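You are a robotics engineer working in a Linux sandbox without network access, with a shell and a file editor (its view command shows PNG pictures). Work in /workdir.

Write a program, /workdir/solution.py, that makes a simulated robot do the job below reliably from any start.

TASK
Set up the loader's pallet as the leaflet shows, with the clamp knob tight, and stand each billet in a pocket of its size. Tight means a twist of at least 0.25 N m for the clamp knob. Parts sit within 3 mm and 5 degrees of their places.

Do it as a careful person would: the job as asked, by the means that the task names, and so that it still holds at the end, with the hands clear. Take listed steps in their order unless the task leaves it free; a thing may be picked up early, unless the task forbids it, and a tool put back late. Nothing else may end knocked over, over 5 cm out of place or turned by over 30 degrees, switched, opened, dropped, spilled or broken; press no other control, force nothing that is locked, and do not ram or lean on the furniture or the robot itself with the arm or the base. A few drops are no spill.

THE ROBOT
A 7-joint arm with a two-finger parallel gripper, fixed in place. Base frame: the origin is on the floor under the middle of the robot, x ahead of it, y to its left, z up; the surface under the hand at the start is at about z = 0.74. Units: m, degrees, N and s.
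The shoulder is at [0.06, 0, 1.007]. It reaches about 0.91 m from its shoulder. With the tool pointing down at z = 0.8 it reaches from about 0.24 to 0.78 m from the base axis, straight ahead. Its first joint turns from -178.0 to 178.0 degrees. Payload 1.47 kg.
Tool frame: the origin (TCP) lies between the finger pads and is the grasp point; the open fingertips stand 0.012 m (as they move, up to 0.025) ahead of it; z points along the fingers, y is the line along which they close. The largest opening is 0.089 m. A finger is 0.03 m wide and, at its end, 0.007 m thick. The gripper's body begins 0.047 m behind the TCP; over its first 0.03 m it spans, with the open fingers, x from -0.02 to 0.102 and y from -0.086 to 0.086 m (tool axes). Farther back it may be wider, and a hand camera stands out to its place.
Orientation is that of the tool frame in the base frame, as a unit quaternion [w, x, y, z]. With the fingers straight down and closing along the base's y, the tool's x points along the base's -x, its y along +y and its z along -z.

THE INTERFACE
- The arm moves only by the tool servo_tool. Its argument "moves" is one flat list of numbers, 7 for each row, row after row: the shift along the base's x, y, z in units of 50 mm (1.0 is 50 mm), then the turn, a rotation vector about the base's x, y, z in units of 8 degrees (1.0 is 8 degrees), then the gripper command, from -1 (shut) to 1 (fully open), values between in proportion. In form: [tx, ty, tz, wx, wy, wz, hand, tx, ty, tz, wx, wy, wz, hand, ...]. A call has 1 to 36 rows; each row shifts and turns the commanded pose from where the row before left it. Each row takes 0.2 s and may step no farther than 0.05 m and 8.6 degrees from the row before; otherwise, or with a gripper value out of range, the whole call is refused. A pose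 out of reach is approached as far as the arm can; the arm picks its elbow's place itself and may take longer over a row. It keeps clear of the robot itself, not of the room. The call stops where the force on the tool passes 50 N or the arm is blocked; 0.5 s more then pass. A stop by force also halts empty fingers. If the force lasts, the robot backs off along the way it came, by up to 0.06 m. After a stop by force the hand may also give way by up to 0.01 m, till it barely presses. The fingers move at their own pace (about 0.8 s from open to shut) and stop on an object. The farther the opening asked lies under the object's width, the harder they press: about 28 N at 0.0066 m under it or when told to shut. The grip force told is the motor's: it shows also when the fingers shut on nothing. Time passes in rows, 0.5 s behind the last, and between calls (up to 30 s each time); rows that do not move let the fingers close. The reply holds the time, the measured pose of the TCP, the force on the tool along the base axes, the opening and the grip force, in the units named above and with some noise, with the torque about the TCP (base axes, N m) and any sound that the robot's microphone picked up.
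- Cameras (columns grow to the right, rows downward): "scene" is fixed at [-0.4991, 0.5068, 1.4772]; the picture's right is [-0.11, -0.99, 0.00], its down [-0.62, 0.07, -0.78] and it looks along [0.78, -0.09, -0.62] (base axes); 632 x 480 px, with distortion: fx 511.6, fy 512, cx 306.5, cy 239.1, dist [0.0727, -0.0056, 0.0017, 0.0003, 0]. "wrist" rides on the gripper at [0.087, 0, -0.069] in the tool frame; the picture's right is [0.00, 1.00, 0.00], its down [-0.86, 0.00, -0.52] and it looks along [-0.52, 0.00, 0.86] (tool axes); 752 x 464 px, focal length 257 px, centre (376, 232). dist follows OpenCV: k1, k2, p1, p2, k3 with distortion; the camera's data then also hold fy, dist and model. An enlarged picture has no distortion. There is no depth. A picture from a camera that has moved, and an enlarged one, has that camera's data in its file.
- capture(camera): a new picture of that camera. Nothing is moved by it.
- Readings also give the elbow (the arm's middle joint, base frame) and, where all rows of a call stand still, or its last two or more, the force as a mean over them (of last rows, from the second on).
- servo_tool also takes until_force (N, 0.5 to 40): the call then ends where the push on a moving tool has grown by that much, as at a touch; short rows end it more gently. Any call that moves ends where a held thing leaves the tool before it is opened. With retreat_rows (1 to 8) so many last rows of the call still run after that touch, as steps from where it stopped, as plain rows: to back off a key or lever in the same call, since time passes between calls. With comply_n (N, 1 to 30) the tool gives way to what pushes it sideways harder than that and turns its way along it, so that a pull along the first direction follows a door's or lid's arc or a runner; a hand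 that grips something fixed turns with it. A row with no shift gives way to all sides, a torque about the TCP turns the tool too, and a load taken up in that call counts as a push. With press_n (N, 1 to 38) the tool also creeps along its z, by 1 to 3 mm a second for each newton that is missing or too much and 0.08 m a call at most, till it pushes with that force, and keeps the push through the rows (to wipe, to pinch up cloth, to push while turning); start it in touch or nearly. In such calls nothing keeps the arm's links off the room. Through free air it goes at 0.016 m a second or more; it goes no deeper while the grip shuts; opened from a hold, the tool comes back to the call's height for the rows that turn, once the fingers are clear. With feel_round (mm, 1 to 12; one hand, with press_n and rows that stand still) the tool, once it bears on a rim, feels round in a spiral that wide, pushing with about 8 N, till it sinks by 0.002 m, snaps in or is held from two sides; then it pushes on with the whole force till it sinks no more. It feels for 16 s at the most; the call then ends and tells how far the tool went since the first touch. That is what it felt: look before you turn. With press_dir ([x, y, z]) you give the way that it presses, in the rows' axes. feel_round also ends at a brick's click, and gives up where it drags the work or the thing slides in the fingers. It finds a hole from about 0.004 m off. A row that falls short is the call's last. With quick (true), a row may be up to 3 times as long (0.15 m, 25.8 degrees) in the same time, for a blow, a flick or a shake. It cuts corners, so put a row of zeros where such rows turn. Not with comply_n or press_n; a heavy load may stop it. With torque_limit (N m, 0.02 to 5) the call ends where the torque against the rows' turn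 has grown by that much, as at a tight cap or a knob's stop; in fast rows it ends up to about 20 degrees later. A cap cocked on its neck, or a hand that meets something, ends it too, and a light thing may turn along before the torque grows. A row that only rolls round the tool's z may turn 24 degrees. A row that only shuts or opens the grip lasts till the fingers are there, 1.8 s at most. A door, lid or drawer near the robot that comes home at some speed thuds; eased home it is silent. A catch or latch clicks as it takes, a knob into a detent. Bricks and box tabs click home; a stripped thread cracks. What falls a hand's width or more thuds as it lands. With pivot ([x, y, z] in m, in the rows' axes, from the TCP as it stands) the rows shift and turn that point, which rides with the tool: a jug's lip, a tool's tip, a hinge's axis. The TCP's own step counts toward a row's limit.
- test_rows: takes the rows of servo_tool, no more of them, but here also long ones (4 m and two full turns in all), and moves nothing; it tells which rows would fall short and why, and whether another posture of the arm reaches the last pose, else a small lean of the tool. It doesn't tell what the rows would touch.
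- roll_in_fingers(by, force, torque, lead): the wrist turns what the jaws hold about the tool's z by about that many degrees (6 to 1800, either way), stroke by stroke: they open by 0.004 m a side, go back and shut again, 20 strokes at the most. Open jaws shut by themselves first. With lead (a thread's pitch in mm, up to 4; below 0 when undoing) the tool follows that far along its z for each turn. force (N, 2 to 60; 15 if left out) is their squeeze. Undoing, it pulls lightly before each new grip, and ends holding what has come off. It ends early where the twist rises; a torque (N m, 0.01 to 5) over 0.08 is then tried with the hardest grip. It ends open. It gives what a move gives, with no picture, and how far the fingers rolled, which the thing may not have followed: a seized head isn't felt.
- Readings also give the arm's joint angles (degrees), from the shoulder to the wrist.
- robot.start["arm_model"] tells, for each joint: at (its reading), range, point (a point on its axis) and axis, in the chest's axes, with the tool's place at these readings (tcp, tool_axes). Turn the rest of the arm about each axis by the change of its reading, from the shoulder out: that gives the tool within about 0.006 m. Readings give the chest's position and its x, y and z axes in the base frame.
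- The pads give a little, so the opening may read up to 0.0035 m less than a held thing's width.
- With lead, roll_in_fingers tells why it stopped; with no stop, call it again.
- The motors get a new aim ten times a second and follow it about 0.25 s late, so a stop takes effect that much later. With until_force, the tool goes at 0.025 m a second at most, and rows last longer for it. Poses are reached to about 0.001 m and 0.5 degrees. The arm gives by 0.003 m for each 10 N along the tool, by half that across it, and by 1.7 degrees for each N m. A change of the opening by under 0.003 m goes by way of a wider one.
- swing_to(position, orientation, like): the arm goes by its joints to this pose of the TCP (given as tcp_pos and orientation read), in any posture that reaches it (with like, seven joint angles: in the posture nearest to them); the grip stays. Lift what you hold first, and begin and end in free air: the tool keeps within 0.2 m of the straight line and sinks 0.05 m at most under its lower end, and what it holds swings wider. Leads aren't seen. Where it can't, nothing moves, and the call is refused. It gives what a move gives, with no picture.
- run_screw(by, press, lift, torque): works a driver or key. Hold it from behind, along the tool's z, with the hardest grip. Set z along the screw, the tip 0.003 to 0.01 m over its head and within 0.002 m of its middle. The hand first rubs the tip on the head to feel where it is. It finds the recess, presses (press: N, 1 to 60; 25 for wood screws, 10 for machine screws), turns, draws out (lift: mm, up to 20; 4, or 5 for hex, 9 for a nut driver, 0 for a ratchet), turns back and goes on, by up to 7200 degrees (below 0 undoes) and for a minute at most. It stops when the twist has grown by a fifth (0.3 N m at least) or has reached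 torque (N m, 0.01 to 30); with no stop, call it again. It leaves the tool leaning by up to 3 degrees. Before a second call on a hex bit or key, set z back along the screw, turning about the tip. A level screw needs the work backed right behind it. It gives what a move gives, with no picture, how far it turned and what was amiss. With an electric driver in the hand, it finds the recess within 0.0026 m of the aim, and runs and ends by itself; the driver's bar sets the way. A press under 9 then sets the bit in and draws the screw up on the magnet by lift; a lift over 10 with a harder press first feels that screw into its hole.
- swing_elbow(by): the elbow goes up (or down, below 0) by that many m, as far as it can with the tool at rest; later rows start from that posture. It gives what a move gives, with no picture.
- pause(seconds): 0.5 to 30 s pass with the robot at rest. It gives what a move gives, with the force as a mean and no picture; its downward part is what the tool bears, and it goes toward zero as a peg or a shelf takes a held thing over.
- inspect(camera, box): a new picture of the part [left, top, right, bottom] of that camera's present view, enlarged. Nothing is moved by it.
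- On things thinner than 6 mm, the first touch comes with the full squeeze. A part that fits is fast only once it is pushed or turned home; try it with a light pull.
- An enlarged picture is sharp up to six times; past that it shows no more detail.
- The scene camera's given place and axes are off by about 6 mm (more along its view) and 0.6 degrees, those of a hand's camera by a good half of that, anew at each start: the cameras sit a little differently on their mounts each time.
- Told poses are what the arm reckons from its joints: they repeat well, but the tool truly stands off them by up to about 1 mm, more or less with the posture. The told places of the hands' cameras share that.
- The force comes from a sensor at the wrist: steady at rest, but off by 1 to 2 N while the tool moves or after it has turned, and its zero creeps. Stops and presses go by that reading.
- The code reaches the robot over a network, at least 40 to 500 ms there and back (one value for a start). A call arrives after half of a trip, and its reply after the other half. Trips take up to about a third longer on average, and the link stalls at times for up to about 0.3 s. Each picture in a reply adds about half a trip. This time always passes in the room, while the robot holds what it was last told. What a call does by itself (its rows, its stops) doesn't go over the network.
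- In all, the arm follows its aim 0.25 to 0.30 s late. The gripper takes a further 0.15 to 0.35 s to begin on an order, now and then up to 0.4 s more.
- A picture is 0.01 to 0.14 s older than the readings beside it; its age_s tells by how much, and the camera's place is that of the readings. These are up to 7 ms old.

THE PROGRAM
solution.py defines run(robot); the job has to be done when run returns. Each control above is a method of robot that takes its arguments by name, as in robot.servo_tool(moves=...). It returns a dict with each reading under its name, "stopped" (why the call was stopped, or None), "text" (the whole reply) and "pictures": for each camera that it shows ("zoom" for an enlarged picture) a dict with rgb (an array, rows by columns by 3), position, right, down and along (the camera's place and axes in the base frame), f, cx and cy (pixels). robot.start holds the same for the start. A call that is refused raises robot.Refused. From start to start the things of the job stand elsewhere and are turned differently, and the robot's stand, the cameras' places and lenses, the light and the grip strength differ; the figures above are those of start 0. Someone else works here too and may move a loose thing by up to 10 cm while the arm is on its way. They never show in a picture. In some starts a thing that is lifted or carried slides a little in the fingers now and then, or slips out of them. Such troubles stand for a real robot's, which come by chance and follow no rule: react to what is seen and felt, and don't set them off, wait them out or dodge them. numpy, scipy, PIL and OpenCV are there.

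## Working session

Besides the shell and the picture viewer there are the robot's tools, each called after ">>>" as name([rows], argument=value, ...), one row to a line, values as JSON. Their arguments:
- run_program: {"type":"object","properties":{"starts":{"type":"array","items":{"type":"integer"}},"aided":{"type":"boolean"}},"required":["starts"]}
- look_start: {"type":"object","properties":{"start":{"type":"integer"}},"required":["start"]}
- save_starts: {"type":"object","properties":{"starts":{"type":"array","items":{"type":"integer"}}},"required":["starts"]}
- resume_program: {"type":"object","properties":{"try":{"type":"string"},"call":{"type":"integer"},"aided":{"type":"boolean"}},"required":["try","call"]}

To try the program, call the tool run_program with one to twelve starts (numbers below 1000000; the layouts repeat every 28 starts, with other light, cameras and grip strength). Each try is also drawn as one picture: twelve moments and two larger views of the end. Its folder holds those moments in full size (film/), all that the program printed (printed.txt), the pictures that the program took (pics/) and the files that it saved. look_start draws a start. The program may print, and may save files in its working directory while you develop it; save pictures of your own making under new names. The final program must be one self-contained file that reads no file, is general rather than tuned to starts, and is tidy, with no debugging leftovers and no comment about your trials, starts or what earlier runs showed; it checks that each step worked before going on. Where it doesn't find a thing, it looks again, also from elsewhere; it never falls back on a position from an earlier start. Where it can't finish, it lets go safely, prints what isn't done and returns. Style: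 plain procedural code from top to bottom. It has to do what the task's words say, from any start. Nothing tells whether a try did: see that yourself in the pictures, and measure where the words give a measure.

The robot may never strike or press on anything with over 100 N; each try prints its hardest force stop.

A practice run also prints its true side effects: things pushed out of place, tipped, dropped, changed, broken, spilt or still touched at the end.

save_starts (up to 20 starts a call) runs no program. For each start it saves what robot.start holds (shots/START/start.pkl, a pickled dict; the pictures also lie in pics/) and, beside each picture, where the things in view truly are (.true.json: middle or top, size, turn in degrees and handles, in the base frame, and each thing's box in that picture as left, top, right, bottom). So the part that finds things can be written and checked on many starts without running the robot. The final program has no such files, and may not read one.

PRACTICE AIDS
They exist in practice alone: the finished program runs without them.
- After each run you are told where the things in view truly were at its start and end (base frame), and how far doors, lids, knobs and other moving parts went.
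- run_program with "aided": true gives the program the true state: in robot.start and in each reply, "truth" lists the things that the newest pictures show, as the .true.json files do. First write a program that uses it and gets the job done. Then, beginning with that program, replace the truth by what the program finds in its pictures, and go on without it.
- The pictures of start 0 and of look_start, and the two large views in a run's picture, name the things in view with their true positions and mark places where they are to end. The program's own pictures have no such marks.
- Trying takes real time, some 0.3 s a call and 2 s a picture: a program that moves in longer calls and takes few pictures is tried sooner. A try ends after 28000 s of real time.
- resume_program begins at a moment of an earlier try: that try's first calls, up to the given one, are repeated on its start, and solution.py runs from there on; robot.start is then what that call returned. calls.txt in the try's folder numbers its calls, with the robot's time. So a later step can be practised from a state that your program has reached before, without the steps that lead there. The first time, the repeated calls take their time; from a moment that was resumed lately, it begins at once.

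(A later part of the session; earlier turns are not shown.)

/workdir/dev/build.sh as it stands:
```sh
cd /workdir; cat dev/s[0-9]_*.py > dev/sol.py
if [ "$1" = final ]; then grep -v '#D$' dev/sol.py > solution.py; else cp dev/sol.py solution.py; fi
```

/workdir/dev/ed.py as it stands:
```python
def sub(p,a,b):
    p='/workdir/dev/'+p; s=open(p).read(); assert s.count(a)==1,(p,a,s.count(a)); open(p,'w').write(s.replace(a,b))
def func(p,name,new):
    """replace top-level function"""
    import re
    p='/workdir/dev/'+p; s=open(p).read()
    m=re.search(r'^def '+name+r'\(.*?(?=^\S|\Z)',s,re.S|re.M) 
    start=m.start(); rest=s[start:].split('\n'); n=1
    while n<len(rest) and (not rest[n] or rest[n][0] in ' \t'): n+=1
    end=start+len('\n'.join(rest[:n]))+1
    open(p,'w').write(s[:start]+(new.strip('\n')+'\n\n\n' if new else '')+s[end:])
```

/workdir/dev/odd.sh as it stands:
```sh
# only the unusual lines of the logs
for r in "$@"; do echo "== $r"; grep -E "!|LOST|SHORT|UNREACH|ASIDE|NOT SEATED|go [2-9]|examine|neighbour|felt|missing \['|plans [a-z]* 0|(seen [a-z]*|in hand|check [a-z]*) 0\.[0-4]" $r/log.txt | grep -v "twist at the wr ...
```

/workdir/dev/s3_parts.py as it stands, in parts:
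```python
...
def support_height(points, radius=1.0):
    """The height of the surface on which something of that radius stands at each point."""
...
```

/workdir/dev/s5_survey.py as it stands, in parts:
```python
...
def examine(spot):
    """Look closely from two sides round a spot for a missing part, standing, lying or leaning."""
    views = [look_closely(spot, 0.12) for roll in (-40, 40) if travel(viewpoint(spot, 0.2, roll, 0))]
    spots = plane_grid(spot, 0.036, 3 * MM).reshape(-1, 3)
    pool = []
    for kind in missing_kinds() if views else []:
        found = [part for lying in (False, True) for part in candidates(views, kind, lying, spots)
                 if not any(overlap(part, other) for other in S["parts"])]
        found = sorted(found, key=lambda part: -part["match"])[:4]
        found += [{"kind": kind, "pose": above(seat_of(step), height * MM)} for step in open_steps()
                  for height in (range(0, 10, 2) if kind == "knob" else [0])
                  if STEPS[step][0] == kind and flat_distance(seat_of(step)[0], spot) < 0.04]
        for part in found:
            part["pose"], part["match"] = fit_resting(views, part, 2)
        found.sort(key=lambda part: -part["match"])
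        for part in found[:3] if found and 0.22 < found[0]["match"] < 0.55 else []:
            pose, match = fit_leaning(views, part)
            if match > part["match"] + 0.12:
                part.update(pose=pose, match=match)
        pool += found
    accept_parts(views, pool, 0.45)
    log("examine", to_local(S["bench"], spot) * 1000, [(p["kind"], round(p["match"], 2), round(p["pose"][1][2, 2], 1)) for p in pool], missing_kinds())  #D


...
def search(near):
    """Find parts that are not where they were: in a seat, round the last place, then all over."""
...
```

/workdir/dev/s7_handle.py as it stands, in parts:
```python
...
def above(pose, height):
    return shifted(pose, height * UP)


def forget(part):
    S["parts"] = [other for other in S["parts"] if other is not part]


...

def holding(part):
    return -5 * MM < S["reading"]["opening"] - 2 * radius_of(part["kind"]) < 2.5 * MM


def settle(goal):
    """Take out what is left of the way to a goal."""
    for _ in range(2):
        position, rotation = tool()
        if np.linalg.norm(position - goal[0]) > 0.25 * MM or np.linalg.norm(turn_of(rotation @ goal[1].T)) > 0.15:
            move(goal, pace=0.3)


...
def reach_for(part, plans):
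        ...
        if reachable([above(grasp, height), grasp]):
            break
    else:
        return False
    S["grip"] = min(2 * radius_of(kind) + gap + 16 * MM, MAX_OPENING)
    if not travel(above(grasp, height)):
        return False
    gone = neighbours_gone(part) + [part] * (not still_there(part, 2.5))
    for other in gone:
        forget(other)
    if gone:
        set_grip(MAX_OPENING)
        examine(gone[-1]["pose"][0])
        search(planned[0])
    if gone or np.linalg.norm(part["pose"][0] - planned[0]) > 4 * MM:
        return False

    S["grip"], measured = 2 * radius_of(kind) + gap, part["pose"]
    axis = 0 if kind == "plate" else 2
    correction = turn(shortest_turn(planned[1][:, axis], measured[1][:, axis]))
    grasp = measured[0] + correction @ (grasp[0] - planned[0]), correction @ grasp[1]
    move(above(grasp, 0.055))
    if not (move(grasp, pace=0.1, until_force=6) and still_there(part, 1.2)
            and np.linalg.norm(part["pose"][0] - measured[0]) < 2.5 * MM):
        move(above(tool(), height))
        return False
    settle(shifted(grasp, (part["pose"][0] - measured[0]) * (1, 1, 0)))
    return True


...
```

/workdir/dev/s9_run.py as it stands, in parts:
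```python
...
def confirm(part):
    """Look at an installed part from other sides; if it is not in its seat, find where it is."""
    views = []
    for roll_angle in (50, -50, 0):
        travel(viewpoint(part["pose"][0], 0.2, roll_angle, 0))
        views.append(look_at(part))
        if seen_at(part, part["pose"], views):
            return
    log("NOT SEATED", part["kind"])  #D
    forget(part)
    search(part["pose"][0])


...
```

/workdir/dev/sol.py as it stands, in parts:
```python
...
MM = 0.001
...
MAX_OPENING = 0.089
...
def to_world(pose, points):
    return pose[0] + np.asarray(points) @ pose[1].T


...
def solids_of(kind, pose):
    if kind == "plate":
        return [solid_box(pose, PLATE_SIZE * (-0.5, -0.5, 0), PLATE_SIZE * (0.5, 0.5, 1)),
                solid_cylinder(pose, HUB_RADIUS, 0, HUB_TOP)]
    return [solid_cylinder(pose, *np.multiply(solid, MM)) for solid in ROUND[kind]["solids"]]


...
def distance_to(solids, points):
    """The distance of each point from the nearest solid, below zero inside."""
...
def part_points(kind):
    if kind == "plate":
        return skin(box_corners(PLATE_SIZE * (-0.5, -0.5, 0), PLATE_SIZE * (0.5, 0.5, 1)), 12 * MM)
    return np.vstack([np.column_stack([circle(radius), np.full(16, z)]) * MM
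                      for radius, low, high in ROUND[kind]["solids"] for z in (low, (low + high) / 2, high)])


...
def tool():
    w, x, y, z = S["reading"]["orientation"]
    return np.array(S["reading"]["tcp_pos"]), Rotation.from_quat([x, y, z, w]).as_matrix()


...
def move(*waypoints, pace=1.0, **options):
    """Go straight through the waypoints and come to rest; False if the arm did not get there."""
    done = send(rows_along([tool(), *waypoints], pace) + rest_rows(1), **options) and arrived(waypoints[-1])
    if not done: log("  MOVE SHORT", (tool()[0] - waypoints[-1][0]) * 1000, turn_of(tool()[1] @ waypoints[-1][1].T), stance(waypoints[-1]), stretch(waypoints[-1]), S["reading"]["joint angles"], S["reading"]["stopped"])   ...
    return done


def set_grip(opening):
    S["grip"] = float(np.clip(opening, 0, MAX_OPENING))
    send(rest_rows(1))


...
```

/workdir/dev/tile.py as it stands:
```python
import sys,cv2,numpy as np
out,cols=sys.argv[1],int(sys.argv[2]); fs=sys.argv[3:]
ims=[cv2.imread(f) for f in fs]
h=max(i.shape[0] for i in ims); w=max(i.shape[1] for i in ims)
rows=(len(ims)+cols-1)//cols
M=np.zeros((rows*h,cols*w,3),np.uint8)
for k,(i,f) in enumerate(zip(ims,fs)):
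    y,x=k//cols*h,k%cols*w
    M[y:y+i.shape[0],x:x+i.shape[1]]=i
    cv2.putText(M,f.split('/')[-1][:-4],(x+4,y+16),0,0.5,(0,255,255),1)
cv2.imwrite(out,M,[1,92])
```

```bash
cd /workdir; tail -2 dev/s9_run.py; cut -c1-200 runs/024_start6/log.txt | head -70; sh dev/odd.sh runs/024_start6
```

```text
DROPS = {}  #D
RESUME = "/workdir/runs/021_start6/state203.pkl"  #D
[203 298] STEP 4 knob go 1 [4.9, -23.2, 2.1, 149.4, 1.5, 28.1, -1.3]
[203 298] plans knob 8 2.44 [-5.67 -0.    0.  ] 14.00 [ 0.    0.   21.03]
[207 300]   seen knob 0.43 [ 2.42 -0.33  0.  ]
[212 308] examine [  65. -137.   11.] [('knob', 0.72, np.float64(-1.0)), ('knob', 0.28, np.float64(0.0)), ('knob', 0.26, np.float64(0.0)), ('knob', 0.25, np.float64(0.0))] []
[213 310] STEP 4 knob go 2 [7.1, -10.0, 0.2, 148.4, 0.1, 41.7, -38.1]
[213 310] plans knob 6 7.96 [120.95  19.54 -32.59] 14.00 [ 4.15 -0.   21.66]
[213 310] ASIDE knob [-210.  -150.    19.3] [0. 1. 0.]
[217 320]   seen knob 0.61 [ 1.2  -0.31  0.  ]
[220 326]   seen knob 0.64 [-0.56 -0.2   0.  ]
[223 330]   shut 40.00 28.10 [ 0.2  0.  -0.1]
[226 333]   in hand 0.73 [ 1.24  0.23 -1.75] [-0.    0.87 -0.  ]
[228 346] LOST knob 40.00 [0.4  0.04 0.77]
[238 359] parts brass0.78 brass0.77 steel0.75 steel0.74 brass0.73 brass0.73 steel0.70 steel0.69 knob0.72 missing []
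[238 359] STEP 4 knob go 3 [7.8, -36.2, -1.7, 158.5, -2.2, 31.4, 1.5]
[238 359] plans knob 8 2.44 [-5.51 -0.    0.  ] 14.00 [ 0.    0.   21.03]
[242 362]   seen knob 0.42 [ 2.51 -0.06  0.  ]
[247 370] examine [  66. -137.   11.] [('knob', 0.72, np.float64(-1.0)), ('knob', 0.31, np.float64(0.0)), ('knob', 0.3, np.float64(0.0)), ('knob', 0.26, np.float64(0.0))] []
[250 375]   HOME [10.0, -21.0, 1.4, 128.0, 0.5, 53.1, -0.3]
[256 383]   pallet 0.87 [0.95 0.93 0.96] [0.41 0.1 ] -0.01
[256 383] STEP 4 knob go 4 [2.3, -6.4, 0.9, 124.0, 3.3, 47.4, 39.7]
[256 383] plans knob 6 7.96 [121.2   19.69 -32.5 ] 14.00 [ 4.15  0.   21.66]
[256 383] ASIDE knob [-210.  -150.    19.3] [0. 1. 0.]
[260 397]   seen knob 0.59 [ 0.89 -0.04  0.  ]
[263 402]   seen knob 0.69 [-0.14 -0.04  0.  ]
[266 407]   shut 40.00 28.00 [-0.2  0.1 -0.1]
[272 417]   in hand 0.74 [ 2.51 -0.11 -1.04] [ 0.    1.42 -0.  ]
[275 420]   hanging [ 0.4 -0.1 -0.3] [ 0.2  -0.05  3.91] short 1.00
[276 421]   lowered gently [0.1  0.15 1.21] [-0.3  0.4  0.9] [ 0.03 -0.03 -0.03]
[281 430]   HOME [11.5, -21.2, 0.1, 128.4, -0.2, 52.5, 0.3]
[287 438]   pallet 0.87 [0.89 0.86 0.9 ] [ 0.06 -0.05] 0.02
[287 438] STEP 4 knob go 5 [4.0, -5.8, -0.7, 123.5, 3.2, 47.6, 39.9]
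[287 438] plans knob 6 5.15 [-134.45  -40.61  -41.41] 14.00 [ 1.94 -0.   22.33]
[287 438] ASIDE knob [-210. -150.   11.] [0. 0. 1.]
[290 444]   seen knob 0.73 [ 3.51 -0.62  0.  ]
[293 450]   seen knob 0.72 [0.4  0.29 0.  ]
[296 454]   shut 39.20 27.30 [-0.3  0.  -0.2]
[302 465]   in hand 0.72 [ 0.58 -0.07 -1.28] [-0.   -0.09 -0.  ]
[305 468]   hanging [ 0.  -0.1 -0.2] [0.21 1.02 3.74] short 0.00
[306 470]   lowered gently [ 0.11  1.22 -0.16] [-0.1  0.6  0.2] [-0.08  0.02  0.04]
[311 478]   HOME [10.9, -21.0, 0.7, 128.1, 0.1, 52.8, 0.1]
[317 486]   pallet 0.87 [0.88 0.86 0.89] [0.01 0.04] -0.04
[317 486] STEP 4 knob go 6 [3.1, -6.2, 0.1, 123.8, 2.9, 47.5, 40.2]
[317 486] plans knob 8 2.43 [ 2.34 -0.    0.  ] 14.00 [ 0.    0.   21.03]
[320 492]   seen knob 0.90 [-0.37  0.79  0.  ]
[323 498]   seen knob 0.82 [0.19 0.38 0.  ]
[326 502]   shut 40.00 28.30 [ 0.  -0.1 -0.1]
[331 508]   pallet 0.80 [0.37] [0.16 0.32] 0.00
[333 510]   in hand 0.84 [-0.16 -0.15  1.11] [ -0.05   0.15 -36.27]
[336 514]   hanging [-0.1  0.1 -0.3] [ 0.08  0.1  18.74] short 0.00
[337 517]   lowered gently [0.08 0.1  8.64] [-0.1  0.2  0.1] [-0.03 -0.02  0.01]
[338 517]   knob 0.81 [-0.43 -0.13  8.35]
[339 584]   rolled 1070.00 7 [25.9, 15.2, -14.8, 121.0, 5.3, 44.5, 159.3]
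[340 584]   knob 0.85 [-0.96 -0.41  3.76]
[340 584]   ! regrip [-0.94 -0.2   2.59]
[343 651]   rolled 900.00 6 [26.2, 15.4, -15.0, 121.6, 5.6, 43.3, 159.2]
[344 651]   knob 0.84 [-0.93 -0.4   0.12]
[344 688]   ! roll_in_fingers ['stopped: the twist at the wrist rose to the torque asked for']
[345 688]   rolled 208.00 4 [2.2, 14.8, 9.7, 122.2, -3.7, 42.5, -29.8]
[346 688]   knob 0.81 [-0.71 -0.32 -0.82]
[346 688]   ! regrip [-1.54 -0.6   2.77]
[348 705]   ! roll_in_fingers ['stopped: the twist at the wrist rose to the torque asked for']
[349 705]   rolled 16.00 2 [5.1, 15.5, 6.7, 121.5, -2.8, 42.8, -8.2]
[353 708]   check knob 0.91 [-0.59 -0.68 -0.97] 0.39
[353 708] STEP 5 steel go 1 [4.9, 10.0, 7.0, 118.7, -1.7, 51.1, -8.9]
[353 708] plans steel 8 2.02 [-2.47 -0.    0.  ] 14.00 [ 0.    0.   27.89]
[357 713]   seen steel 0.75 [ 0.88 -0.03  0.  ]
[360 719]   seen steel 0.84 [-0.06  0.33  0.  ]
[363 723]   shut 40.00 28.20 [ 0.2 -0.2  0. ]
[366 729]   ! servo_tool ['heard: thud', 'stopped in row 11: the held thing left the tool; the commanded pose is now the measured one', 'heard: thud']
[367 729]   MOVE SHORT [-127.95 -110.85   44.5 ] [  0.21   0.23 -11.54] [-1.1  -0.26  0.  ] 0.47 [0.8, -9.5, 4.3, 138.3, 1.2, 51.7, 1.1] stopped in row 11: the held thing left the tool; the commanded 
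== runs/024_start6
[207 300]   seen knob 0.43 [ 2.42 -0.33  0.  ]
[212 308] examine [  65. -137.   11.] [('knob', 0.72, np.float64(-1.0)), ('knob', 0.28, np.float64(0.0)), ('knob', 0.26, np.float64(0.0)), ('knob', 0.25, np.float64(0.0))] []
[213 310] STEP 4 knob go 2 [7.1, -10.0, 0.2, 148.4, 0.1, 41.7, -38.1]
[213 310] ASIDE knob [-210.  -150.    19.3] [0. 1. 0.]
[228 346] LOST knob 40.00 [0.4  0.04 0.77]
[238 359] STEP 4 knob go 3 [7.8, -36.2, -1.7, 158.5, -2.2, 31.4, 1.5]
[242 362]   seen knob 0.42 [ 2.51 -0.06  0.  ]
[247 370] examine [  66. -137.   11.] [('knob', 0.72, np.float64(-1.0)), ('knob', 0.31, np.float64(0.0)), ('knob', 0.3, np.float64(0.0)), ('knob', 0.26, np.float64(0.0))] []
[256 383] STEP 4 knob go 4 [2.3, -6.4, 0.9, 124.0, 3.3, 47.4, 39.7]
[256 383] ASIDE knob [-210.  -150.    19.3] [0. 1. 0.]
[287 438] STEP 4 knob go 5 [4.0, -5.8, -0.7, 123.5, 3.2, 47.6, 39.9]
[287 438] ASIDE knob [-210. -150.   11.] [0. 0. 1.]
[317 486] STEP 4 knob go 6 [3.1, -6.2, 0.1, 123.8, 2.9, 47.5, 40.2]
[340 584]   ! regrip [-0.94 -0.2   2.59]
[346 688]   ! regrip [-1.54 -0.6   2.77]
[366 729]   ! servo_tool ['heard: thud', 'stopped in row 11: the held thing left the tool; the commanded pose is now the measured one', 'heard: thud']
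[367 729]   MOVE SHORT [-127.95 -110.85   44.5 ] [  0.21   0.23 -11.54] [-1.1  -0.26  0.  ] 0.47 [0.8, -9.5, 4.3, 138.3, 1.2, 51.7, 1.1] stopped in row 11: the held thing left the tool; the commanded 
[367 729] LOST steel 0.00 [0.45 0.04 0.9 ]
[377 740] STEP 5 steel go 2 [0.8, -24.3, 4.1, 150.0, 3.3, 28.6, -2.5]
```

```bash
cd /workdir/dev; sed -i 's#^RESUME = .*#RESUME = "/workdir/runs/021_start1/state180.pkl"  \#D#' s9_run.py; sh build.sh; tail -2 s9_run.py
```

```text
DROPS = {}  #D
RESUME = "/workdir/runs/021_start1/state180.pkl"  #D
```

>>> resume_program(try="021_start1", call=180, aided=true)

```text
start 1: the program ran to its end; ended at 796 s after 242 calls; force stops 0; side effects: none; picture: runs/025_start1/film.png
truly, at the start (base frame, m): support post middle [0.154, 0.338, 0.758], turned -15.0 degrees; support post middle [0.119, 0.368, 0.758], turned 117.0 degrees; support post middle [0.394, 0.18, 0.758], turned -94.0 degrees; grid plate middle [0.003, 0.698, 0.752], turned 146.0 degrees; steel billet middle [0.286, 0.268, 0.762], turned -97.0 degrees; steel billet middle [0.496, 0.159, 0.762], turned 64.0 degrees; steel billet middle [0.483, 0.29, 0.762], turned -84.0 degrees; steel billet middle [0.624, 0.168, 0.762], turned 14.0 degrees; brass billet middle [0.37, 0.127, 0.762], turned 113.0 degrees; brass billet middle [0.269, 0.176, 0.762], turned -100.0 degrees; brass billet middle [0.447, 0.057, 0.762], turned -76.0 degrees; brass billet middle [0.54, 0.206, 0.762], turned -98.0 degrees; clamp knob middle [0.409, 0.252, 0.751], turned 107.0 degrees; pallet base middle [0.315, 0.456, 0.777], turned -45.0 degrees; leaflet middle [0.405, 0.708, 0.873], turned -33.0 degrees
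truly, at the end (base frame, m): support post middle [0.217, 0.555, 0.765], turned 119.0 degrees; support post middle [0.444, 0.389, 0.765], turned -79.0 degrees; grid plate middle [0.315, 0.456, 0.786], turned -45.0 degrees; steel billet middle [0.286, 0.268, 0.762], turned -97.0 degrees; steel billet middle [0.496, 0.159, 0.762], turned 64.0 degrees; steel billet middle [0.483, 0.29, 0.762], turned -84.0 degrees; steel billet middle [0.624, 0.168, 0.762], turned 14.0 degrees; brass billet middle [0.37, 0.127, 0.762], turned 113.0 degrees; brass billet middle [0.269, 0.176, 0.762], turned -100.0 degrees; brass billet middle [0.447, 0.057, 0.762], turned -76.0 degrees; brass billet middle [0.54, 0.206, 0.762], turned -98.0 degrees; clamp knob middle [0.363, 0.354, 0.784], turned 125.0 degrees; leaflet middle [0.405, 0.708, 0.873], turned -33.0 degrees; pallet base middle [0.315, 0.456, 0.777], turned -45.0 degrees
[4, 5, 6, 7, 8, 9, 10, 11, 12]
```

```bash
cd /workdir; cut -c1-200 runs/025_start1/log.txt | head -50; ls runs/025_start1/pics | head -20
```

```text
[180 308] STEP 4 knob go 1 [39.7, -9.6, 9.3, 137.2, 2.9, 26.4, -2.1]
[180 308] plans knob 8 2.43 [-4.38 -0.    0.  ] 14.00 [ 0.    0.   21.03]
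[184 311]   seen knob 0.42 [1.49 1.94 0.  ]
[187 317]   seen knob 0.28 [1.32 0.87 0.  ]
[188 318] STEP 4 knob go 2 [38.3, 7.6, 11.3, 125.7, -1.7, 46.9, 5.8]
[188 318] plans knob 8 2.41 [-1.96 -0.    0.  ] 14.00 [ 0.    0.   21.03]
[192 320]   seen knob 0.41 [-0.12 -0.16  0.  ]
[197 328] examine [106.27 -34.99  50.6 ] [('knob', 0.36, np.float64(-0.1)), ('knob', 0.31, np.float64(0.0)), ('knob', 0.3, np.float64(0.0)), ('knob', 0.3, np.float64(-0.1))] ['knob']
[208 346] examine [ 140. -244.   14.] [('knob', 0.28, np.float64(0.0)), ('knob', 0.23, np.float64(-0.0)), ('knob', 0.21, np.float64(-0.6))] ['knob']
[212 358] examine [ 148. -192.   14.] [('knob', 0.26, np.float64(0.0)), ('knob', 0.25, np.float64(0.0)), ('knob', 0.51, np.float64(-0.5))] []
[212 358] parts brass0.80 brass0.79 brass0.76 steel0.76 steel0.76 steel0.75 steel0.74 brass0.73 knob0.51 missing []
[212 358] STEP 4 knob go 3 [38.6, -18.5, 7.6, 155.8, 3.2, 42.5, -40.8]
[212 358] plans knob 0
[212 358] ASIDE knob [-210.  -150.    19.3] [-0.87  0.5   0.  ]
[212 358] plans knob 0
[212 358] ASIDE knob [240. -90.  11.] [ 0.  0. -1.]
[212 358] plans brass 10 2.56 [19.6 -0.   0. ] 14.00 [-3.    0.   10.67]
[212 358] ASIDE brass [240.  -90.   22.5] [0. 0. 1.]
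[215 365]   neighbour knob 0.17 1.00 27.94
[216 365]   seen brass 0.89 [0.75 0.57 0.  ]
[221 374] examine [ 116.39 -246.37   -0.22] [('knob', 0.24, np.float64(-0.0)), ('knob', 0.23, np.float64(0.0)), ('knob', 0.16, np.float64(0.0)), ('knob', 0.1, np.float64(1.0))] ['knob']
[232 393] examine [312. -64.  14.] [('knob', 0.32, np.float64(0.0))] ['knob']
[235 399]   elbow [19.0, -25.1, 11.7, 160.7, 7.6, 44.4, 31.4]
[237 403] examine [ 204. -228.   14.] [('knob', 0.19, np.float64(0.0)), ('knob', 0.19, np.float64(0.0)), ('knob', 0.1, np.float64(1.0))] ['knob']
[241 411] examine [120.  -48.   53.6] [('knob', 0.35, np.float64(0.0)), ('knob', 0.34, np.float64(0.0)), ('knob', 0.46, np.float64(-0.3)), ('knob', 0.25, np.float64(0.0))] ['knob']
[241 411] parts brass0.80 brass0.79 brass0.76 steel0.76 steel0.76 steel0.75 steel0.74 brass0.73 missing ['knob']
[260 445]   elbow [76.2, 30.9, 26.0, 87.5, -20.1, 39.5, 11.7]
[264 453] examine [ 96.  -28.   53.6] [('knob', 0.36, np.float64(-0.0)), ('knob', 0.31, np.float64(0.0)), ('knob', 0.28, np.float64(0.0)), ('knob', 0.2, np.float64(0.0))] ['knob']
[268 465] examine [504. 108.  14.] [] ['knob']
[272 473] examine [ 108. -232.   14.] [('knob', 0.25, np.float64(0.0)), ('knob', 0.23, np.float64(0.0)), ('knob', 0.21, np.float64(0.0)), ('knob', 0.17, np.float64(0.0))] ['knob']
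[276 483] examine [-48.   28.   53.6] [('knob', 0.24, np.float64(0.0)), ('knob', 0.37, np.float64(0.3)), ('knob', 0.52, np.float64(-0.1)), ('knob', 0.11, np.float64(1.0))] []
[276 483] parts brass0.80 brass0.79 brass0.76 steel0.76 steel0.76 steel0.75 steel0.74 brass0.73 knob0.52 missing []
[278 490]   HOME [59.0, -21.0, 1.5, 127.9, 0.8, 53.3, -0.8]
[284 499]   pallet 0.83 [0.92 0.93 0.96] [-0.26 -0.03] -0.27
[284 499] STEP 4 knob go 4 [49.8, -1.1, 3.1, 118.4, 3.0, 47.7, 40.6]
[284 499] plans knob 0
[284 499] ASIDE knob [-210. -150.   11.] [0. 0. 1.]
[284 499] plans knob 38 9.59 [158.4   -5.32   2.33] 14.00 [12.    0.   10.73]
[284 499] ASIDE knob [-240.    -0.    19.3] [-0.87 -0.5   0.  ]
[287 511]   seen knob 0.18 [-2.75 -6.22  0.  ]
[292 523] examine [-76.37  77.87  48.71] [('knob', 0.49, np.float64(-0.2)), ('knob', 0.48, np.float64(-0.2)), ('knob', 0.45, np.float64(-0.2)), ('knob', 0.29, np.float64(0.0))] []
[295 530]   HOME [61.6, -20.9, -0.8, 128.0, -0.2, 52.9, -0.1]
[301 539]   pallet 0.82 [0.92 0.9  0.94] [-0.14 -0.08] -0.02
[301 539] STEP 4 knob go 5 [52.2, -1.2, 0.8, 118.5, 2.5, 47.7, 40.6]
[301 539] plans knob 0
[301 539] ASIDE knob [-210. -150.   11.] [0. 0. 1.]
[301 539] plans knob 0
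[301 539] ASIDE knob [-240.    -0.    19.3] [-0.87 -0.5   0.  ]
[303 547]   HOME [61.6, -21.2, -0.7, 128.3, -0.3, 52.8, 0.3]
[309 556]   pallet 0.82 [0.94 0.94 0.96] [ 0.17 -0.04] -0.07
212_wrist.json
212_wrist.png
215_wrist.json
215_wrist.png
216_zoom.json
216_zoom.png
220_zoom.json
220_zoom.png
224_wrist.json
224_wrist.png
225_zoom.json
225_zoom.png
228_zoom.json
228_zoom.png
230_zoom.json
230_zoom.png
234_wrist.json
234_wrist.png
236_wrist.json
236_wrist.png
```

```bash
cd /workdir; ls runs/025_start1/pics | grep png | head -12; python dev/tile.py view/a.jpg 2 runs/025_start1/pics/{216,220,225,228,230}_zoom.png
```

```text
212_wrist.png
215_wrist.png
216_zoom.png
220_zoom.png
224_wrist.png
225_zoom.png
228_zoom.png
230_zoom.png
234_wrist.png
236_wrist.png
238_wrist.png
240_zoom.png
```

View /workdir/view/a.jpg

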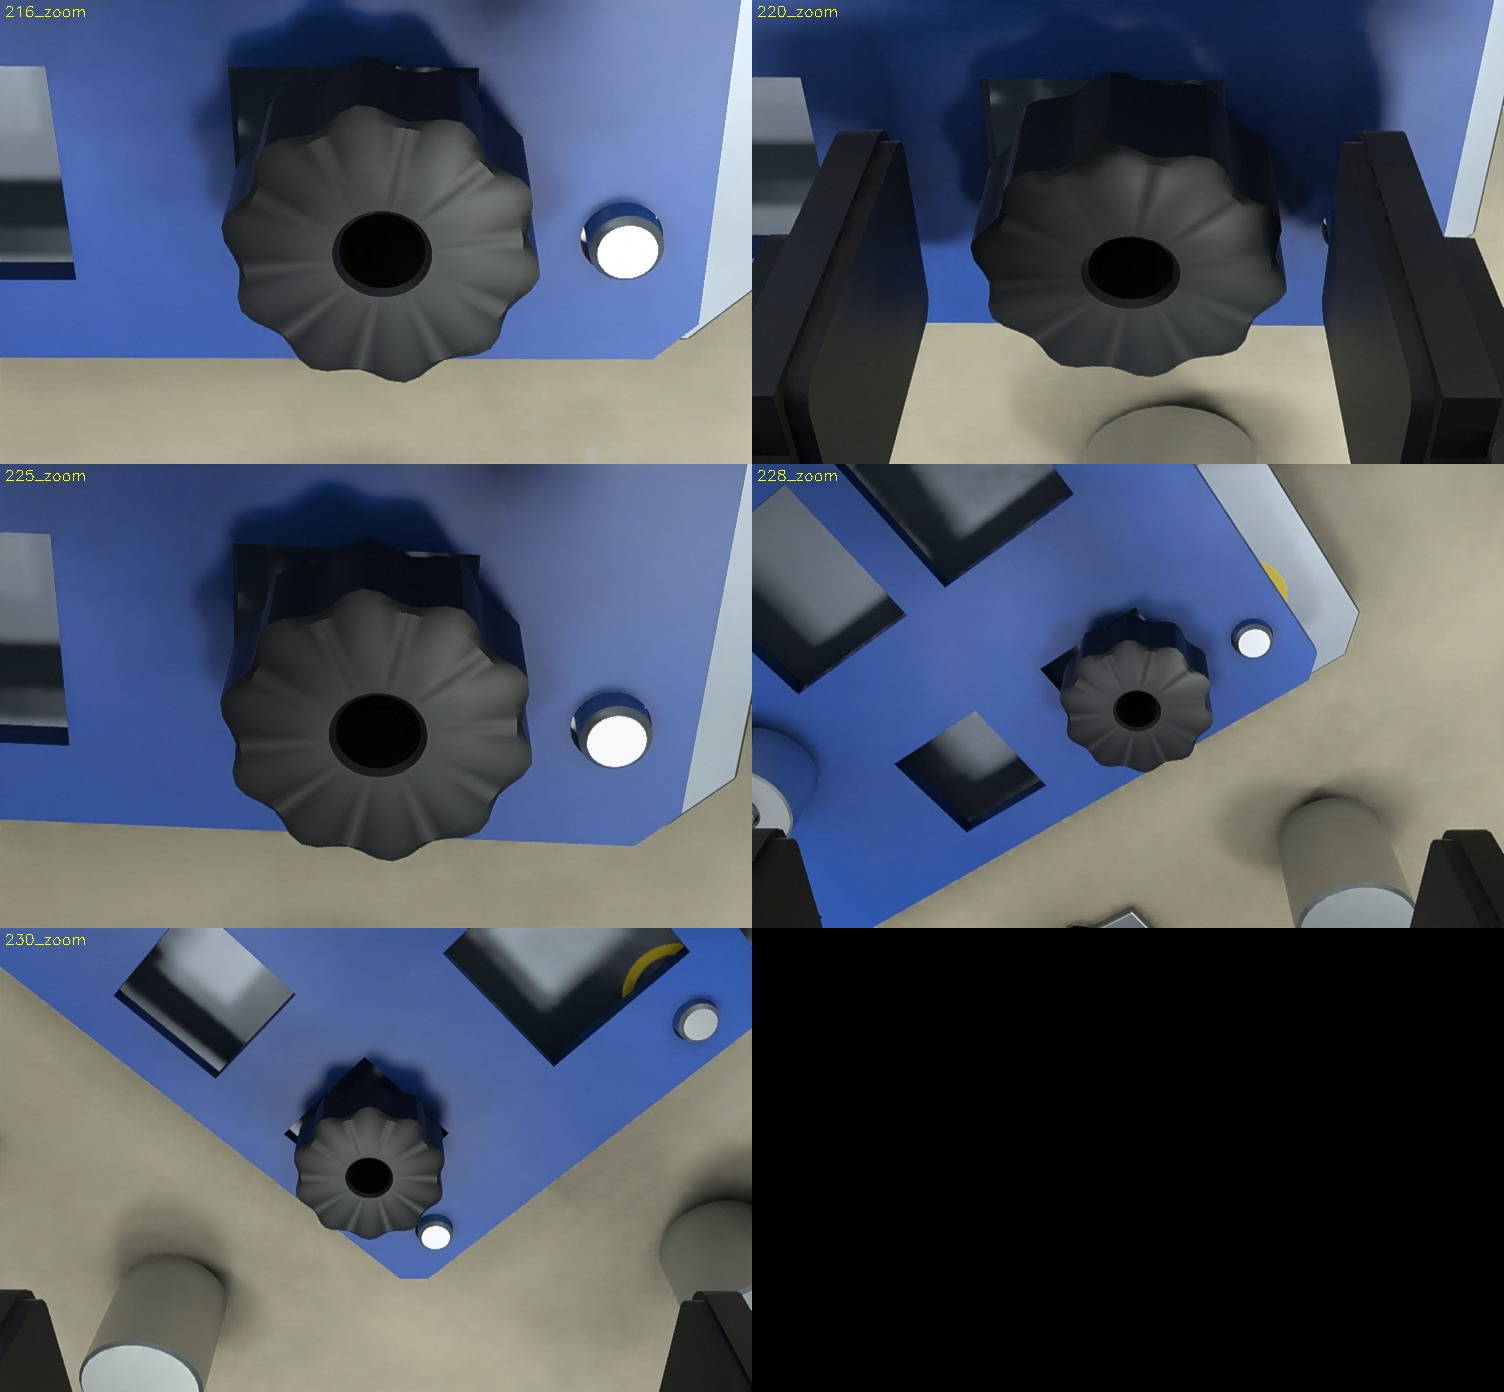

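```bash
cd /workdir/dev; cat > e1.py <<'EOF'
from ed import *
func('s3_parts.py','overlap','''
def overlap(part, other):
    """Whether a part would be inside another; of the plate, with its pockets, only the hub counts."""
    inner = np.vstack([to_world(part["pose"], 0.8 * part_points(part["kind"])), part["pose"][0]])
    return distance_to(solids_of(other["kind"], other["pose"])[other["kind"] == "plate":], inner).min() < 0


def rests(kind, pose):
    """Whether a part at that pose neither floats nor sinks into what is under it."""
    points = to_world(pose, part_points(kind))
    return abs((points[:, 2] - support_height(points, 0)).min()) < 4 * MM
''')
sub('s5_survey.py','''            if match > part["match"] + 0.12:''','''            if match > max(part["match"] + 0.12, 0.52) and rests(kind, pose):''')
sub('s7_handle.py','''    for other in gone:
        forget(other)
    if gone:
        set_grip(MAX_OPENING)
        examine(gone[-1]["pose"][0])
        search(planned[0])
''','''    if gone:
        find_again(gone)
''')
sub('s7_handle.py','''        move(above(tool(), height))
        return False
    settle(''','''        move(above(tool(), height))
        find_again([part])
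        return False
    settle(''')
sub('s7_handle.py','''def holding(part):''','''def find_again(parts):
    """Look afresh for parts that are not as they were known: closely at the old place, then round it."""
    for part in parts:
        forget(part)
    set_grip(MAX_OPENING)
    examine(parts[-1]["pose"][0])
    search(parts[-1]["pose"][0])


def holding(part):''')
sub('s9_run.py','''    forget(part)
    search(part["pose"][0])
''','''    find_again([part])
''')
EOF
python e1.py; sh build.sh; grep -h "examine" ../runs/01[789]*/log.txt ../runs/02[01]*/log.txt | sed 's/np.float64//g' | cut -c1-170 | head -50
```

```text
[375 772] examine [20.  12.  53.6] [('brass', 0.71), ('brass', 0.21), ('brass', 0.28), ('brass', 0.2)] ['brass']
[377 776] examine [ 200. -284.   14.] [('brass', 0.19), ('brass', 0.14), ('brass', 0.3), ('brass', 0.26)] ['brass']
[379 779] examine [ 304. -140.   14.] [('brass', 0.2), ('brass', 0.2), ('brass', 0.74), ('brass', 0.75)] []
[25 54] examine [-116. -112.   14.] [('post', 0.23), ('post', 0.25), ('post', 0.56), ('post', 0.24)] []
[49 87] examine [   8. -124.   14.] [('post', 0.29), ('post', 0.2), ('post', 0.29), ('post', 0.2)] ['post']
[51 90] examine [-356.  -48.   19.] [('post', 0.21), ('post', 0.19), ('post', 0.22), ('post', 0.25)] ['post']
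[53 94] examine [-120. -156.   14.] [('post', 0.28), ('post', 0.24), ('post', 0.24), ('post', 0.26)] ['post']
[74 128] examine [-296.  -28.   19.] [('post', 0.2), ('post', 0.14), ('post', 0.26), ('post', 0.24)] ['post']
[76 131] examine [-136.   -32.    30.6] [('post', 0.74), ('post', 0.17), ('post', 0.68), ('post', 0.18)] []
[27 59] examine [ -52. -116.   14.] [('post', 0.2), ('post', 0.2), ('post', 0.63), ('post', 0.19)] []
[107 227] examine [  -8. -304.   14.] [('post', 0.13), ('post', 0.2), ('post', 0.2), ('post', 0.21)] ['post']
[110 231] examine [ -52. -268.   14.] [('post', 0.18), ('post', 0.17), ('post', 0.21), ('post', 0.24)] ['post']
[113 235] examine [ -76. -116.   14.] [('post', 0.22), ('post', 0.2), ('post', 0.63), ('post', 0.26)] []
[145 328] examine [ -84. -288.   14.] [('post', 0.18), ('post', 0.19), ('post', 0.19), ('post', 0.18)] ['post']
[150 336] examine [-52. -92.  14.] [('post', 0.25), ('post', 0.23), ('post', 0.64), ('post', 0.21)] []
[184 434] examine [ -96. -232.   14.] [('post', 0.18), ('post', 0.18), ('post', 0.19), ('post', 0.25)] ['post']
[187 437] examine [ -56. -232.   14.] [('post', 0.22), ('post', 0.21), ('post', 0.2), ('post', 0.23)] ['post']
[190 441] examine [-116. -132.   14.] [('post', 0.32), ('post', 0.18), ('post', 0.26), ('post', 0.21)] ['post']
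[214 480] examine [-296.   -8.   19.] [('post', 0.25), ('post', 0.19), ('post', 0.27), ('post', 0.23)] ['post']
[216 484] examine [ -76. -112.   14.] [('post', 0.19), ('post', 0.21), ('post', 0.63), ('post', 0.24)] []
[250 578] examine [ -28. -256.   14.] [('post', 0.2), ('post', 0.19), ('post', 0.19), ('post', 0.21)] ['post']
[253 582] examine [ -64. -256.   14.] [('post', 0.18), ('post', 0.18), ('post', 0.23), ('post', 0.2)] ['post']
[256 586] examine [ -76. -100.   14.] [('post', 0.29), ('post', 0.21), ('post', 0.64), ('post', 0.2)] []
[290 682] examine [  -4. -324.   14.] [('post', 0.16), ('post', 0.17), ('post', 0.2), ('post', 0.25)] ['post']
[293 686] examine [-128. -152.   14.] [('post', 0.24), ('post', 0.24), ('post', 0.27), ('post', 0.18)] ['post']
[296 691] examine [-300.    0.   19.] [('post', 0.24), ('post', 0.15), ('post', 0.27), ('post', 0.23)] ['post']
[317 725] examine [-296.   -8.   19.] [('post', 0.2), ('post', 0.16), ('post', 0.25), ('post', 0.19)] ['post']
[319 729] examine [-44. -92.  14.] [('post', 0.23), ('post', 0.23), ('post', 0.64), ('post', 0.26)] []
[353 824] examine [ -48. -284.   14.] [('post', 0.2), ('post', 0.18), ('post', 0.22), ('post', 0.18)] ['post']
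[356 827] examine [  -8. -284.   14.] [('post', 0.15), ('post', 0.15), ('post', 0.22), ('post', 0.2)] ['post']
[359 832] examine [ -92. -108.   14.] [('post', 0.28), ('post', 0.18), ('post', 0.59), ('post', 0.25)] []
[393 926] examine [-320.  -24.   19.] [('post', 0.16), ('post', 0.2), ('post', 0.22), ('post', 0.22)] ['post']
[396 931] examine [ -40. -120.   14.] [('post', 0.2), ('post', 0.2), ('post', 0.59), ('post', 0.17)] []
[426 1002] examine [ -88. -104.   14.] [('post', 0.18), ('post', 0.18), ('post', 0.59), ('post', 0.22)] []
[27 56] examine [-116. -132.   14.] [('post', 0.62, (0.0)), ('post', 0.26, (0.0)), ('post', 0.16, (0.0)), ('post', 0.13, (1.0))] []
[100 160] examine [-124. -268.   14.] [('post', 0.16, (0.0)), ('post', 0.15, (0.0)), ('post', 0.15, (1.0)), ('post', 0.11, (1.0))] ['post']
[104 167] examine [-548. -188.   14.] [] ['post']
[108 177] examine [ -32. -320.   14.] [('post', 0.1, (1.0))] ['post']
[131 213] examine [220. 232.  14.] [('post', 0.2, (0.0)), ('post', 0.16, (0.0)), ('post', 0.12, (1.0)), ('post', 0.1, (1.0))] ['post']
[135 222] examine [-376.   48.   19.] [('post', 0.2, (0.0)), ('post', 0.15, (0.0)), ('post', 0.14, (0.0)), ('post', 0.11, (0.0))] ['post']
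[139 230] examine [-168. -128.   14.] [('post', 0.56, (0.0)), ('post', 0.21, (0.0)), ('post', 0.16, (1.0)), ('post', 0.14, (1.0))] []
[342 699] examine [308. 108.  14.] [('steel', 0.74, (0.0)), ('steel', 0.31, (0.0)), ('steel', 0.21, (1.0)), ('steel', 0.17, (0.0))] []
[417 822] examine [ 176. -288.   14.] [('brass', 0.17, (0.0)), ('brass', 0.14, (0.0)), ('brass', 0.13, (1.0)), ('brass', 0.09, (0.0))] ['brass']
[422 830] examine [ 124. -304.   14.] [('brass', 0.13, (0.0)), ('brass', 0.12, (0.0))] ['brass']
[426 838] examine [44.  -8.  53.6] [('brass', 0.26, (0.0)), ('brass', 0.21, (0.0)), ('brass', 0.38, (0.6)), ('brass', 0.12, (1.0)), ('brass', 0.09, (1.0))] ['brass']
[448 875] examine [ 252. -132.   14.] [('brass', 0.8, (0.0)), ('brass', 0.27, (0.0)), ('brass', 0.19, (0.0)), ('brass', 0.19, (1.0))] []
[27 55] examine [  36. -152.   14.] [('post', 0.16, (0.0)), ('post', 0.16, (0.0)), ('post', 0.13, (0.0)), ('post', 0.13, (1.0))] ['post']
[31 62] examine [-168. -152.   14.] [('post', 0.57, (0.0)), ('post', 0.21, (0.0)), ('post', 0.16, (1.0)), ('post', 0.14, (1.0))] []
[57 95] examine [  48. -340.   14.] [] ['post']
[61 102] examine [-136. -200.   14.] [('post', 0.58, (0.0)), ('post', 0.15, (0.0)), ('post', 0.14, (1.0)), ('post', 0.13, (1.0))] []
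```

>>> resume_program(try="021_start1", call=180, aided=true)

```text
start 1: the program ran to its end; ended at 877 s after 252 calls; force stops 0; side effects: none; picture: runs/026_start1/film.png
truly, at the start (base frame, m): support post middle [0.154, 0.338, 0.758], turned -15.0 degrees; support post middle [0.119, 0.368, 0.758], turned 117.0 degrees; support post middle [0.394, 0.18, 0.758], turned -94.0 degrees; grid plate middle [0.003, 0.698, 0.752], turned 146.0 degrees; steel billet middle [0.286, 0.268, 0.762], turned -97.0 degrees; steel billet middle [0.496, 0.159, 0.762], turned 64.0 degrees; steel billet middle [0.483, 0.29, 0.762], turned -84.0 degrees; steel billet middle [0.624, 0.168, 0.762], turned 14.0 degrees; brass billet middle [0.37, 0.127, 0.762], turned 113.0 degrees; brass billet middle [0.269, 0.176, 0.762], turned -100.0 degrees; brass billet middle [0.447, 0.057, 0.762], turned -76.0 degrees; brass billet middle [0.54, 0.206, 0.762], turned -98.0 degrees; clamp knob middle [0.409, 0.252, 0.751], turned 107.0 degrees; pallet base middle [0.315, 0.456, 0.777], turned -45.0 degrees; leaflet middle [0.405, 0.708, 0.873], turned -33.0 degrees
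truly, at the end (base frame, m): support post middle [0.216, 0.554, 0.765], turned 119.0 degrees; support post middle [0.444, 0.389, 0.765], turned -79.0 degrees; grid plate middle [0.315, 0.456, 0.786], turned -45.0 degrees; steel billet middle [0.305, 0.514, 0.778], turned -83.0 degrees; steel billet middle [0.265, 0.554, 0.778], turned 154.0 degrees; steel billet middle [0.372, 0.446, 0.778], turned -85.0 degrees; steel billet middle [0.411, 0.407, 0.778], turned 104.0 degrees; brass billet middle [0.323, 0.398, 0.778], turned 158.0 degrees; brass billet middle [0.255, 0.466, 0.778], turned -70.0 degrees; brass billet middle [0.362, 0.358, 0.778], turned -31.0 degrees; brass billet middle [0.217, 0.505, 0.778], turned -53.0 degrees; clamp knob middle [0.315, 0.456, 0.81], turned 56.0 degrees; pallet base middle [0.315, 0.456, 0.777], turned -45.0 degrees; leaflet middle [0.405, 0.708, 0.873], turned -33.0 degrees
[]
```

```bash
cd /workdir/dev; sed -i 's#^RESUME = .*#RESUME = None  \#D#; s#^DROPS = .*#DROPS = {"post": [0.85], "steel": [0.9], "brass": [0.97]}  \#D#' s9_run.py; sh build.sh; tail -2 s9_run.py
```

```text
DROPS = {"post": [0.85], "steel": [0.9], "brass": [0.97]}  #D
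RESUME = None  #D
```

>>> run_program(starts=[2,4,8,11], aided=true)

```text
start 2: the program ran to its end; ended at 1152 s after 490 calls; force stops 0; side effects: none; picture: runs/027_start2/film.png
truly, at the start (base frame, m): support post middle [0.324, 0.272, 0.758], turned 138.0 degrees; support post middle [0.535, 0.265, 0.758], turned 90.0 degrees; support post middle [0.188, 0.537, 0.758], turned -23.0 degrees; grid plate middle [0.107, 0.724, 0.752], turned 87.0 degrees; steel billet middle [0.38, 0.169, 0.762], turned 10.0 degrees; steel billet middle [0.608, 0.312, 0.762], turned -51.0 degrees; steel billet middle [0.838, 0.296, 0.762], turned 121.0 degrees; steel billet middle [0.663, 0.221, 0.762], turned -10.0 degrees; brass billet middle [0.662, 0.353, 0.762], turned 10.0 degrees; brass billet middle [0.612, 0.395, 0.762], turned 112.0 degrees; brass billet middle [0.446, 0.238, 0.762], turned 34.0 degrees; brass billet middle [0.551, 0.174, 0.762], turned 112.0 degrees; clamp knob middle [0.633, 0.101, 0.751], turned -19.0 degrees
truly, at the end (base frame, m): support post middle [0.515, 0.39, 0.765], turned 104.0 degrees; support post middle [0.287, 0.554, 0.765], turned 3.0 degrees; grid plate middle [0.385, 0.456, 0.786], turned -45.0 degrees; steel billet middle [0.374, 0.513, 0.778], turned 40.0 degrees; steel billet middle [0.482, 0.407, 0.778], turned -145.0 degrees; steel billet middle [0.334, 0.551, 0.778], turned -149.0 degrees; steel billet middle [0.443, 0.446, 0.778], turned 5.0 degrees; brass billet middle [0.287, 0.504, 0.778], turned 40.0 degrees; brass billet middle [0.394, 0.398, 0.778], turned 143.0 degrees; brass billet middle [0.326, 0.465, 0.778], turned 27.0 degrees; brass billet middle [0.433, 0.359,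 0.778], turned 141.0 degrees; clamp knob middle [0.385, 0.456, 0.81], turned -12.0 degrees; pallet base middle [0.385, 0.456, 0.777], turned -45.0 degrees; leaflet middle [0.612, 0.655, 0.873], turned -41.0 degrees
The pallet is set up.

start 4: the program ran to its end; ended at 2550 s after 1250 calls; force stops 0; side effects: none; picture: runs/027_start4/film.png
truly, at the start (base frame, m): support post middle [0.369, 0.182, 0.758], turned 65.0 degrees; support post middle [0.25, 0.325, 0.758], turned -128.0 degrees; support post middle [0.421, 0.163, 0.758], turned 126.0 degrees; grid plate middle [0.24, 0.637, 0.752], turned 128.0 degrees; steel billet middle [0.823, 0.313, 0.762], turned -156.0 degrees; steel billet middle [0.725, 0.266, 0.762], turned -90.0 degrees; steel billet middle [0.595, 0.042, 0.762], turned 86.0 degrees; steel billet middle [0.742, 0.101, 0.762], turned 123.0 degrees; brass billet middle [0.681, 0.052, 0.762], turned 62.0 degrees; brass billet middle [0.68, 0.151, 0.762], turned -160.0 degrees; brass billet middle [0.781, 0.218, 0.762], turned -94.0 degrees; brass billet middle [0.661, 0.381, 0.762], turned -67.0 degrees; clamp knob middle [0.62, -0.03, 0.751], turned -38.0 degrees; pallet base middle [0.491, 0.35, 0.777], turned -45.0 degrees
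truly, at the end (base frame, m): support post middle [0.558, 0.22, 0.765], turned 65.0 degrees; support post middle [0.393, 0.449, 0.765], turned -144.0 degrees; support post middle [0.622, 0.284, 0.765], turned 126.0 degrees; grid plate middle [0.492, 0.35, 0.786], turned -45.0 degrees; steel billet middle [0.589, 0.301, 0.778], turned 176.0 degrees; steel billet middle [0.482, 0.409, 0.778], turned 168.0 degrees; steel billet middle [0.55, 0.341, 0.778], turned 116.0 degrees; steel billet middle [0.443, 0.447, 0.778], turned -148.0 degrees; brass billet middle [0.501, 0.29, 0.778], turned 139.0 degrees; brass billet middle [0.393, 0.397, 0.778], turned 34.0 degrees; brass billet middle [0.541, 0.012, 0.755], turned 98.0 degrees; brass billet middle [0.541, 0.252, 0.778], turned 64.0 degrees; clamp knob middle [0.491, 0.35, 0.81], turned -44.0 degrees; pallet base middle [0.491, 0.35, 0.777], turned -45.0 degrees; leaflet middle [0.644, 0.613, 0.873], turned -47.0 degrees
Not done: brass billet

start 8: the program ran to its end; ended at 3172 s after 1730 calls; force stops 2, the hardest at 55 N; side effects: pallet brass2 on the floor; picture: runs/027_start8/film.png
truly, at the start (base frame, m): support post middle [0.355, 0.229, 0.758], turned 177.0 degrees; support post middle [0.371, 0.313, 0.758], turned 67.0 degrees; support post middle [0.386, 0.263, 0.758], turned 76.0 degrees; grid plate middle [0.114, 0.762, 0.752], turned 61.0 degrees; steel billet middle [0.496, 0.291, 0.762], turned 160.0 degrees; steel billet middle [0.451, 0.127, 0.762], turned -70.0 degrees; steel billet middle [0.588, 0.38, 0.762], turned -105.0 degrees; steel billet middle [0.593, 0.231, 0.762], turned 166.0 degrees; brass billet middle [0.787, 0.41, 0.762], turned -9.0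 degrees; brass billet middle [0.304, 0.354, 0.762], turned 177.0 degrees; brass billet middle [0.296, 0.276, 0.762], turned 151.0 degrees; brass billet middle [0.49, 0.547, 0.762], turned 114.0 degrees; clamp knob middle [0.132, 0.537, 0.751], turned -145.0 degrees
truly, at the end (base frame, m): support post middle [0.417, 0.361, 0.765], turned 177.0 degrees; support post middle [0.481, 0.425, 0.765], turned 77.0 degrees; grid plate middle [0.351, 0.491, 0.786], turned -45.0 degrees; steel billet middle [0.409, 0.481, 0.778], turned 160.0 degrees; steel billet middle [0.447, 0.441, 0.778], turned 20.0 degrees; steel billet middle [0.341, 0.549, 0.778], turned -78.0 degrees; steel billet middle [0.301, 0.588, 0.778], turned -119.0 degrees; brass billet middle [0.253, 0.54, 0.778], turned -132.0 degrees; brass billet middle [0.293, 0.508, 0.79], turned -152.0 degrees; brass billet middle [0.359, 0.433, 0.778], turned 87.0 degrees; clamp knob middle [0.35, 0.491, 0.81], turned 166.0 degrees; tape measure middle [0.962, 0.396, 0.773], turned -20.0 degrees; leaflet middle [0.604, 0.66, 0.873], turned -51.0 degrees
Not done: brass billet, brass billet

start 11: the program ran to its end; ended at 1090 s after 552 calls; force stops 0; side effects: none; picture: runs/027_start11/film.png
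truly, at the start (base frame, m): support post middle [0.166, 0.371, 0.758], turned 26.0 degrees; support post middle [0.306, 0.18, 0.758], turned 138.0 degrees; support post middle [0.204, 0.265, 0.758], turned 16.0 degrees; grid plate middle [0.142, 0.54, 0.752], turned -126.0 degrees; steel billet middle [0.467, 0.092, 0.762], turned -31.0 degrees; steel billet middle [0.614, 0.209, 0.762], turned 137.0 degrees; steel billet middle [0.547, 0.031, 0.762], turned 72.0 degrees; steel billet middle [0.773, 0.186, 0.762], turned -81.0 degrees; brass billet middle [0.665, 0.169, 0.762], turned -108.0 degrees; brass billet middle [0.248, 0.238, 0.762], turned -35.0 degrees; brass billet middle [0.791, 0.312, 0.762], turned -9.0 degrees; brass billet middle [0.563, 0.256, 0.762], turned -11.0 degrees; clamp knob middle [0.41, 0.123, 0.751], turned -45.0 degrees; pallet base middle [0.385, 0.385, 0.777], turned -45.0 degrees; leaflet middle [0.608, 0.548, 0.873], turned -40.0 degrees
truly, at the end (base frame, m): support post middle [0.287, 0.484, 0.765], turned 1.0 degrees; support post middle [0.516, 0.319, 0.765], turned 138.0 degrees; support post middle [0.452, 0.255, 0.765], turned -14.0 degrees; grid plate middle [0.386, 0.385, 0.786], turned -45.0 degrees; steel billet middle [0.376, 0.443, 0.778], turned 14.0 degrees; steel billet middle [0.483, 0.335, 0.778], turned 49.0 degrees; steel billet middle [0.444, 0.376, 0.778], turned 102.0 degrees; steel billet middle [0.337, 0.482, 0.778], turned 8.0 degrees; brass billet middle [0.289, 0.433, 0.778], turned -63.0 degrees; brass billet middle [0.327, 0.395, 0.778], turned -139.0 degrees; brass billet middle [0.433, 0.287, 0.778], turned 5.0 degrees; brass billet middle [0.394, 0.326, 0.778], turned 19.0 degrees;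 clamp knob middle [0.385, 0.385, 0.81], turned -51.0 degrees; pallet base middle [0.385, 0.385, 0.777], turned -45.0 degrees; leaflet middle [0.611, 0.551, 0.873], turned -41.0 degrees
The pallet is set up.
```

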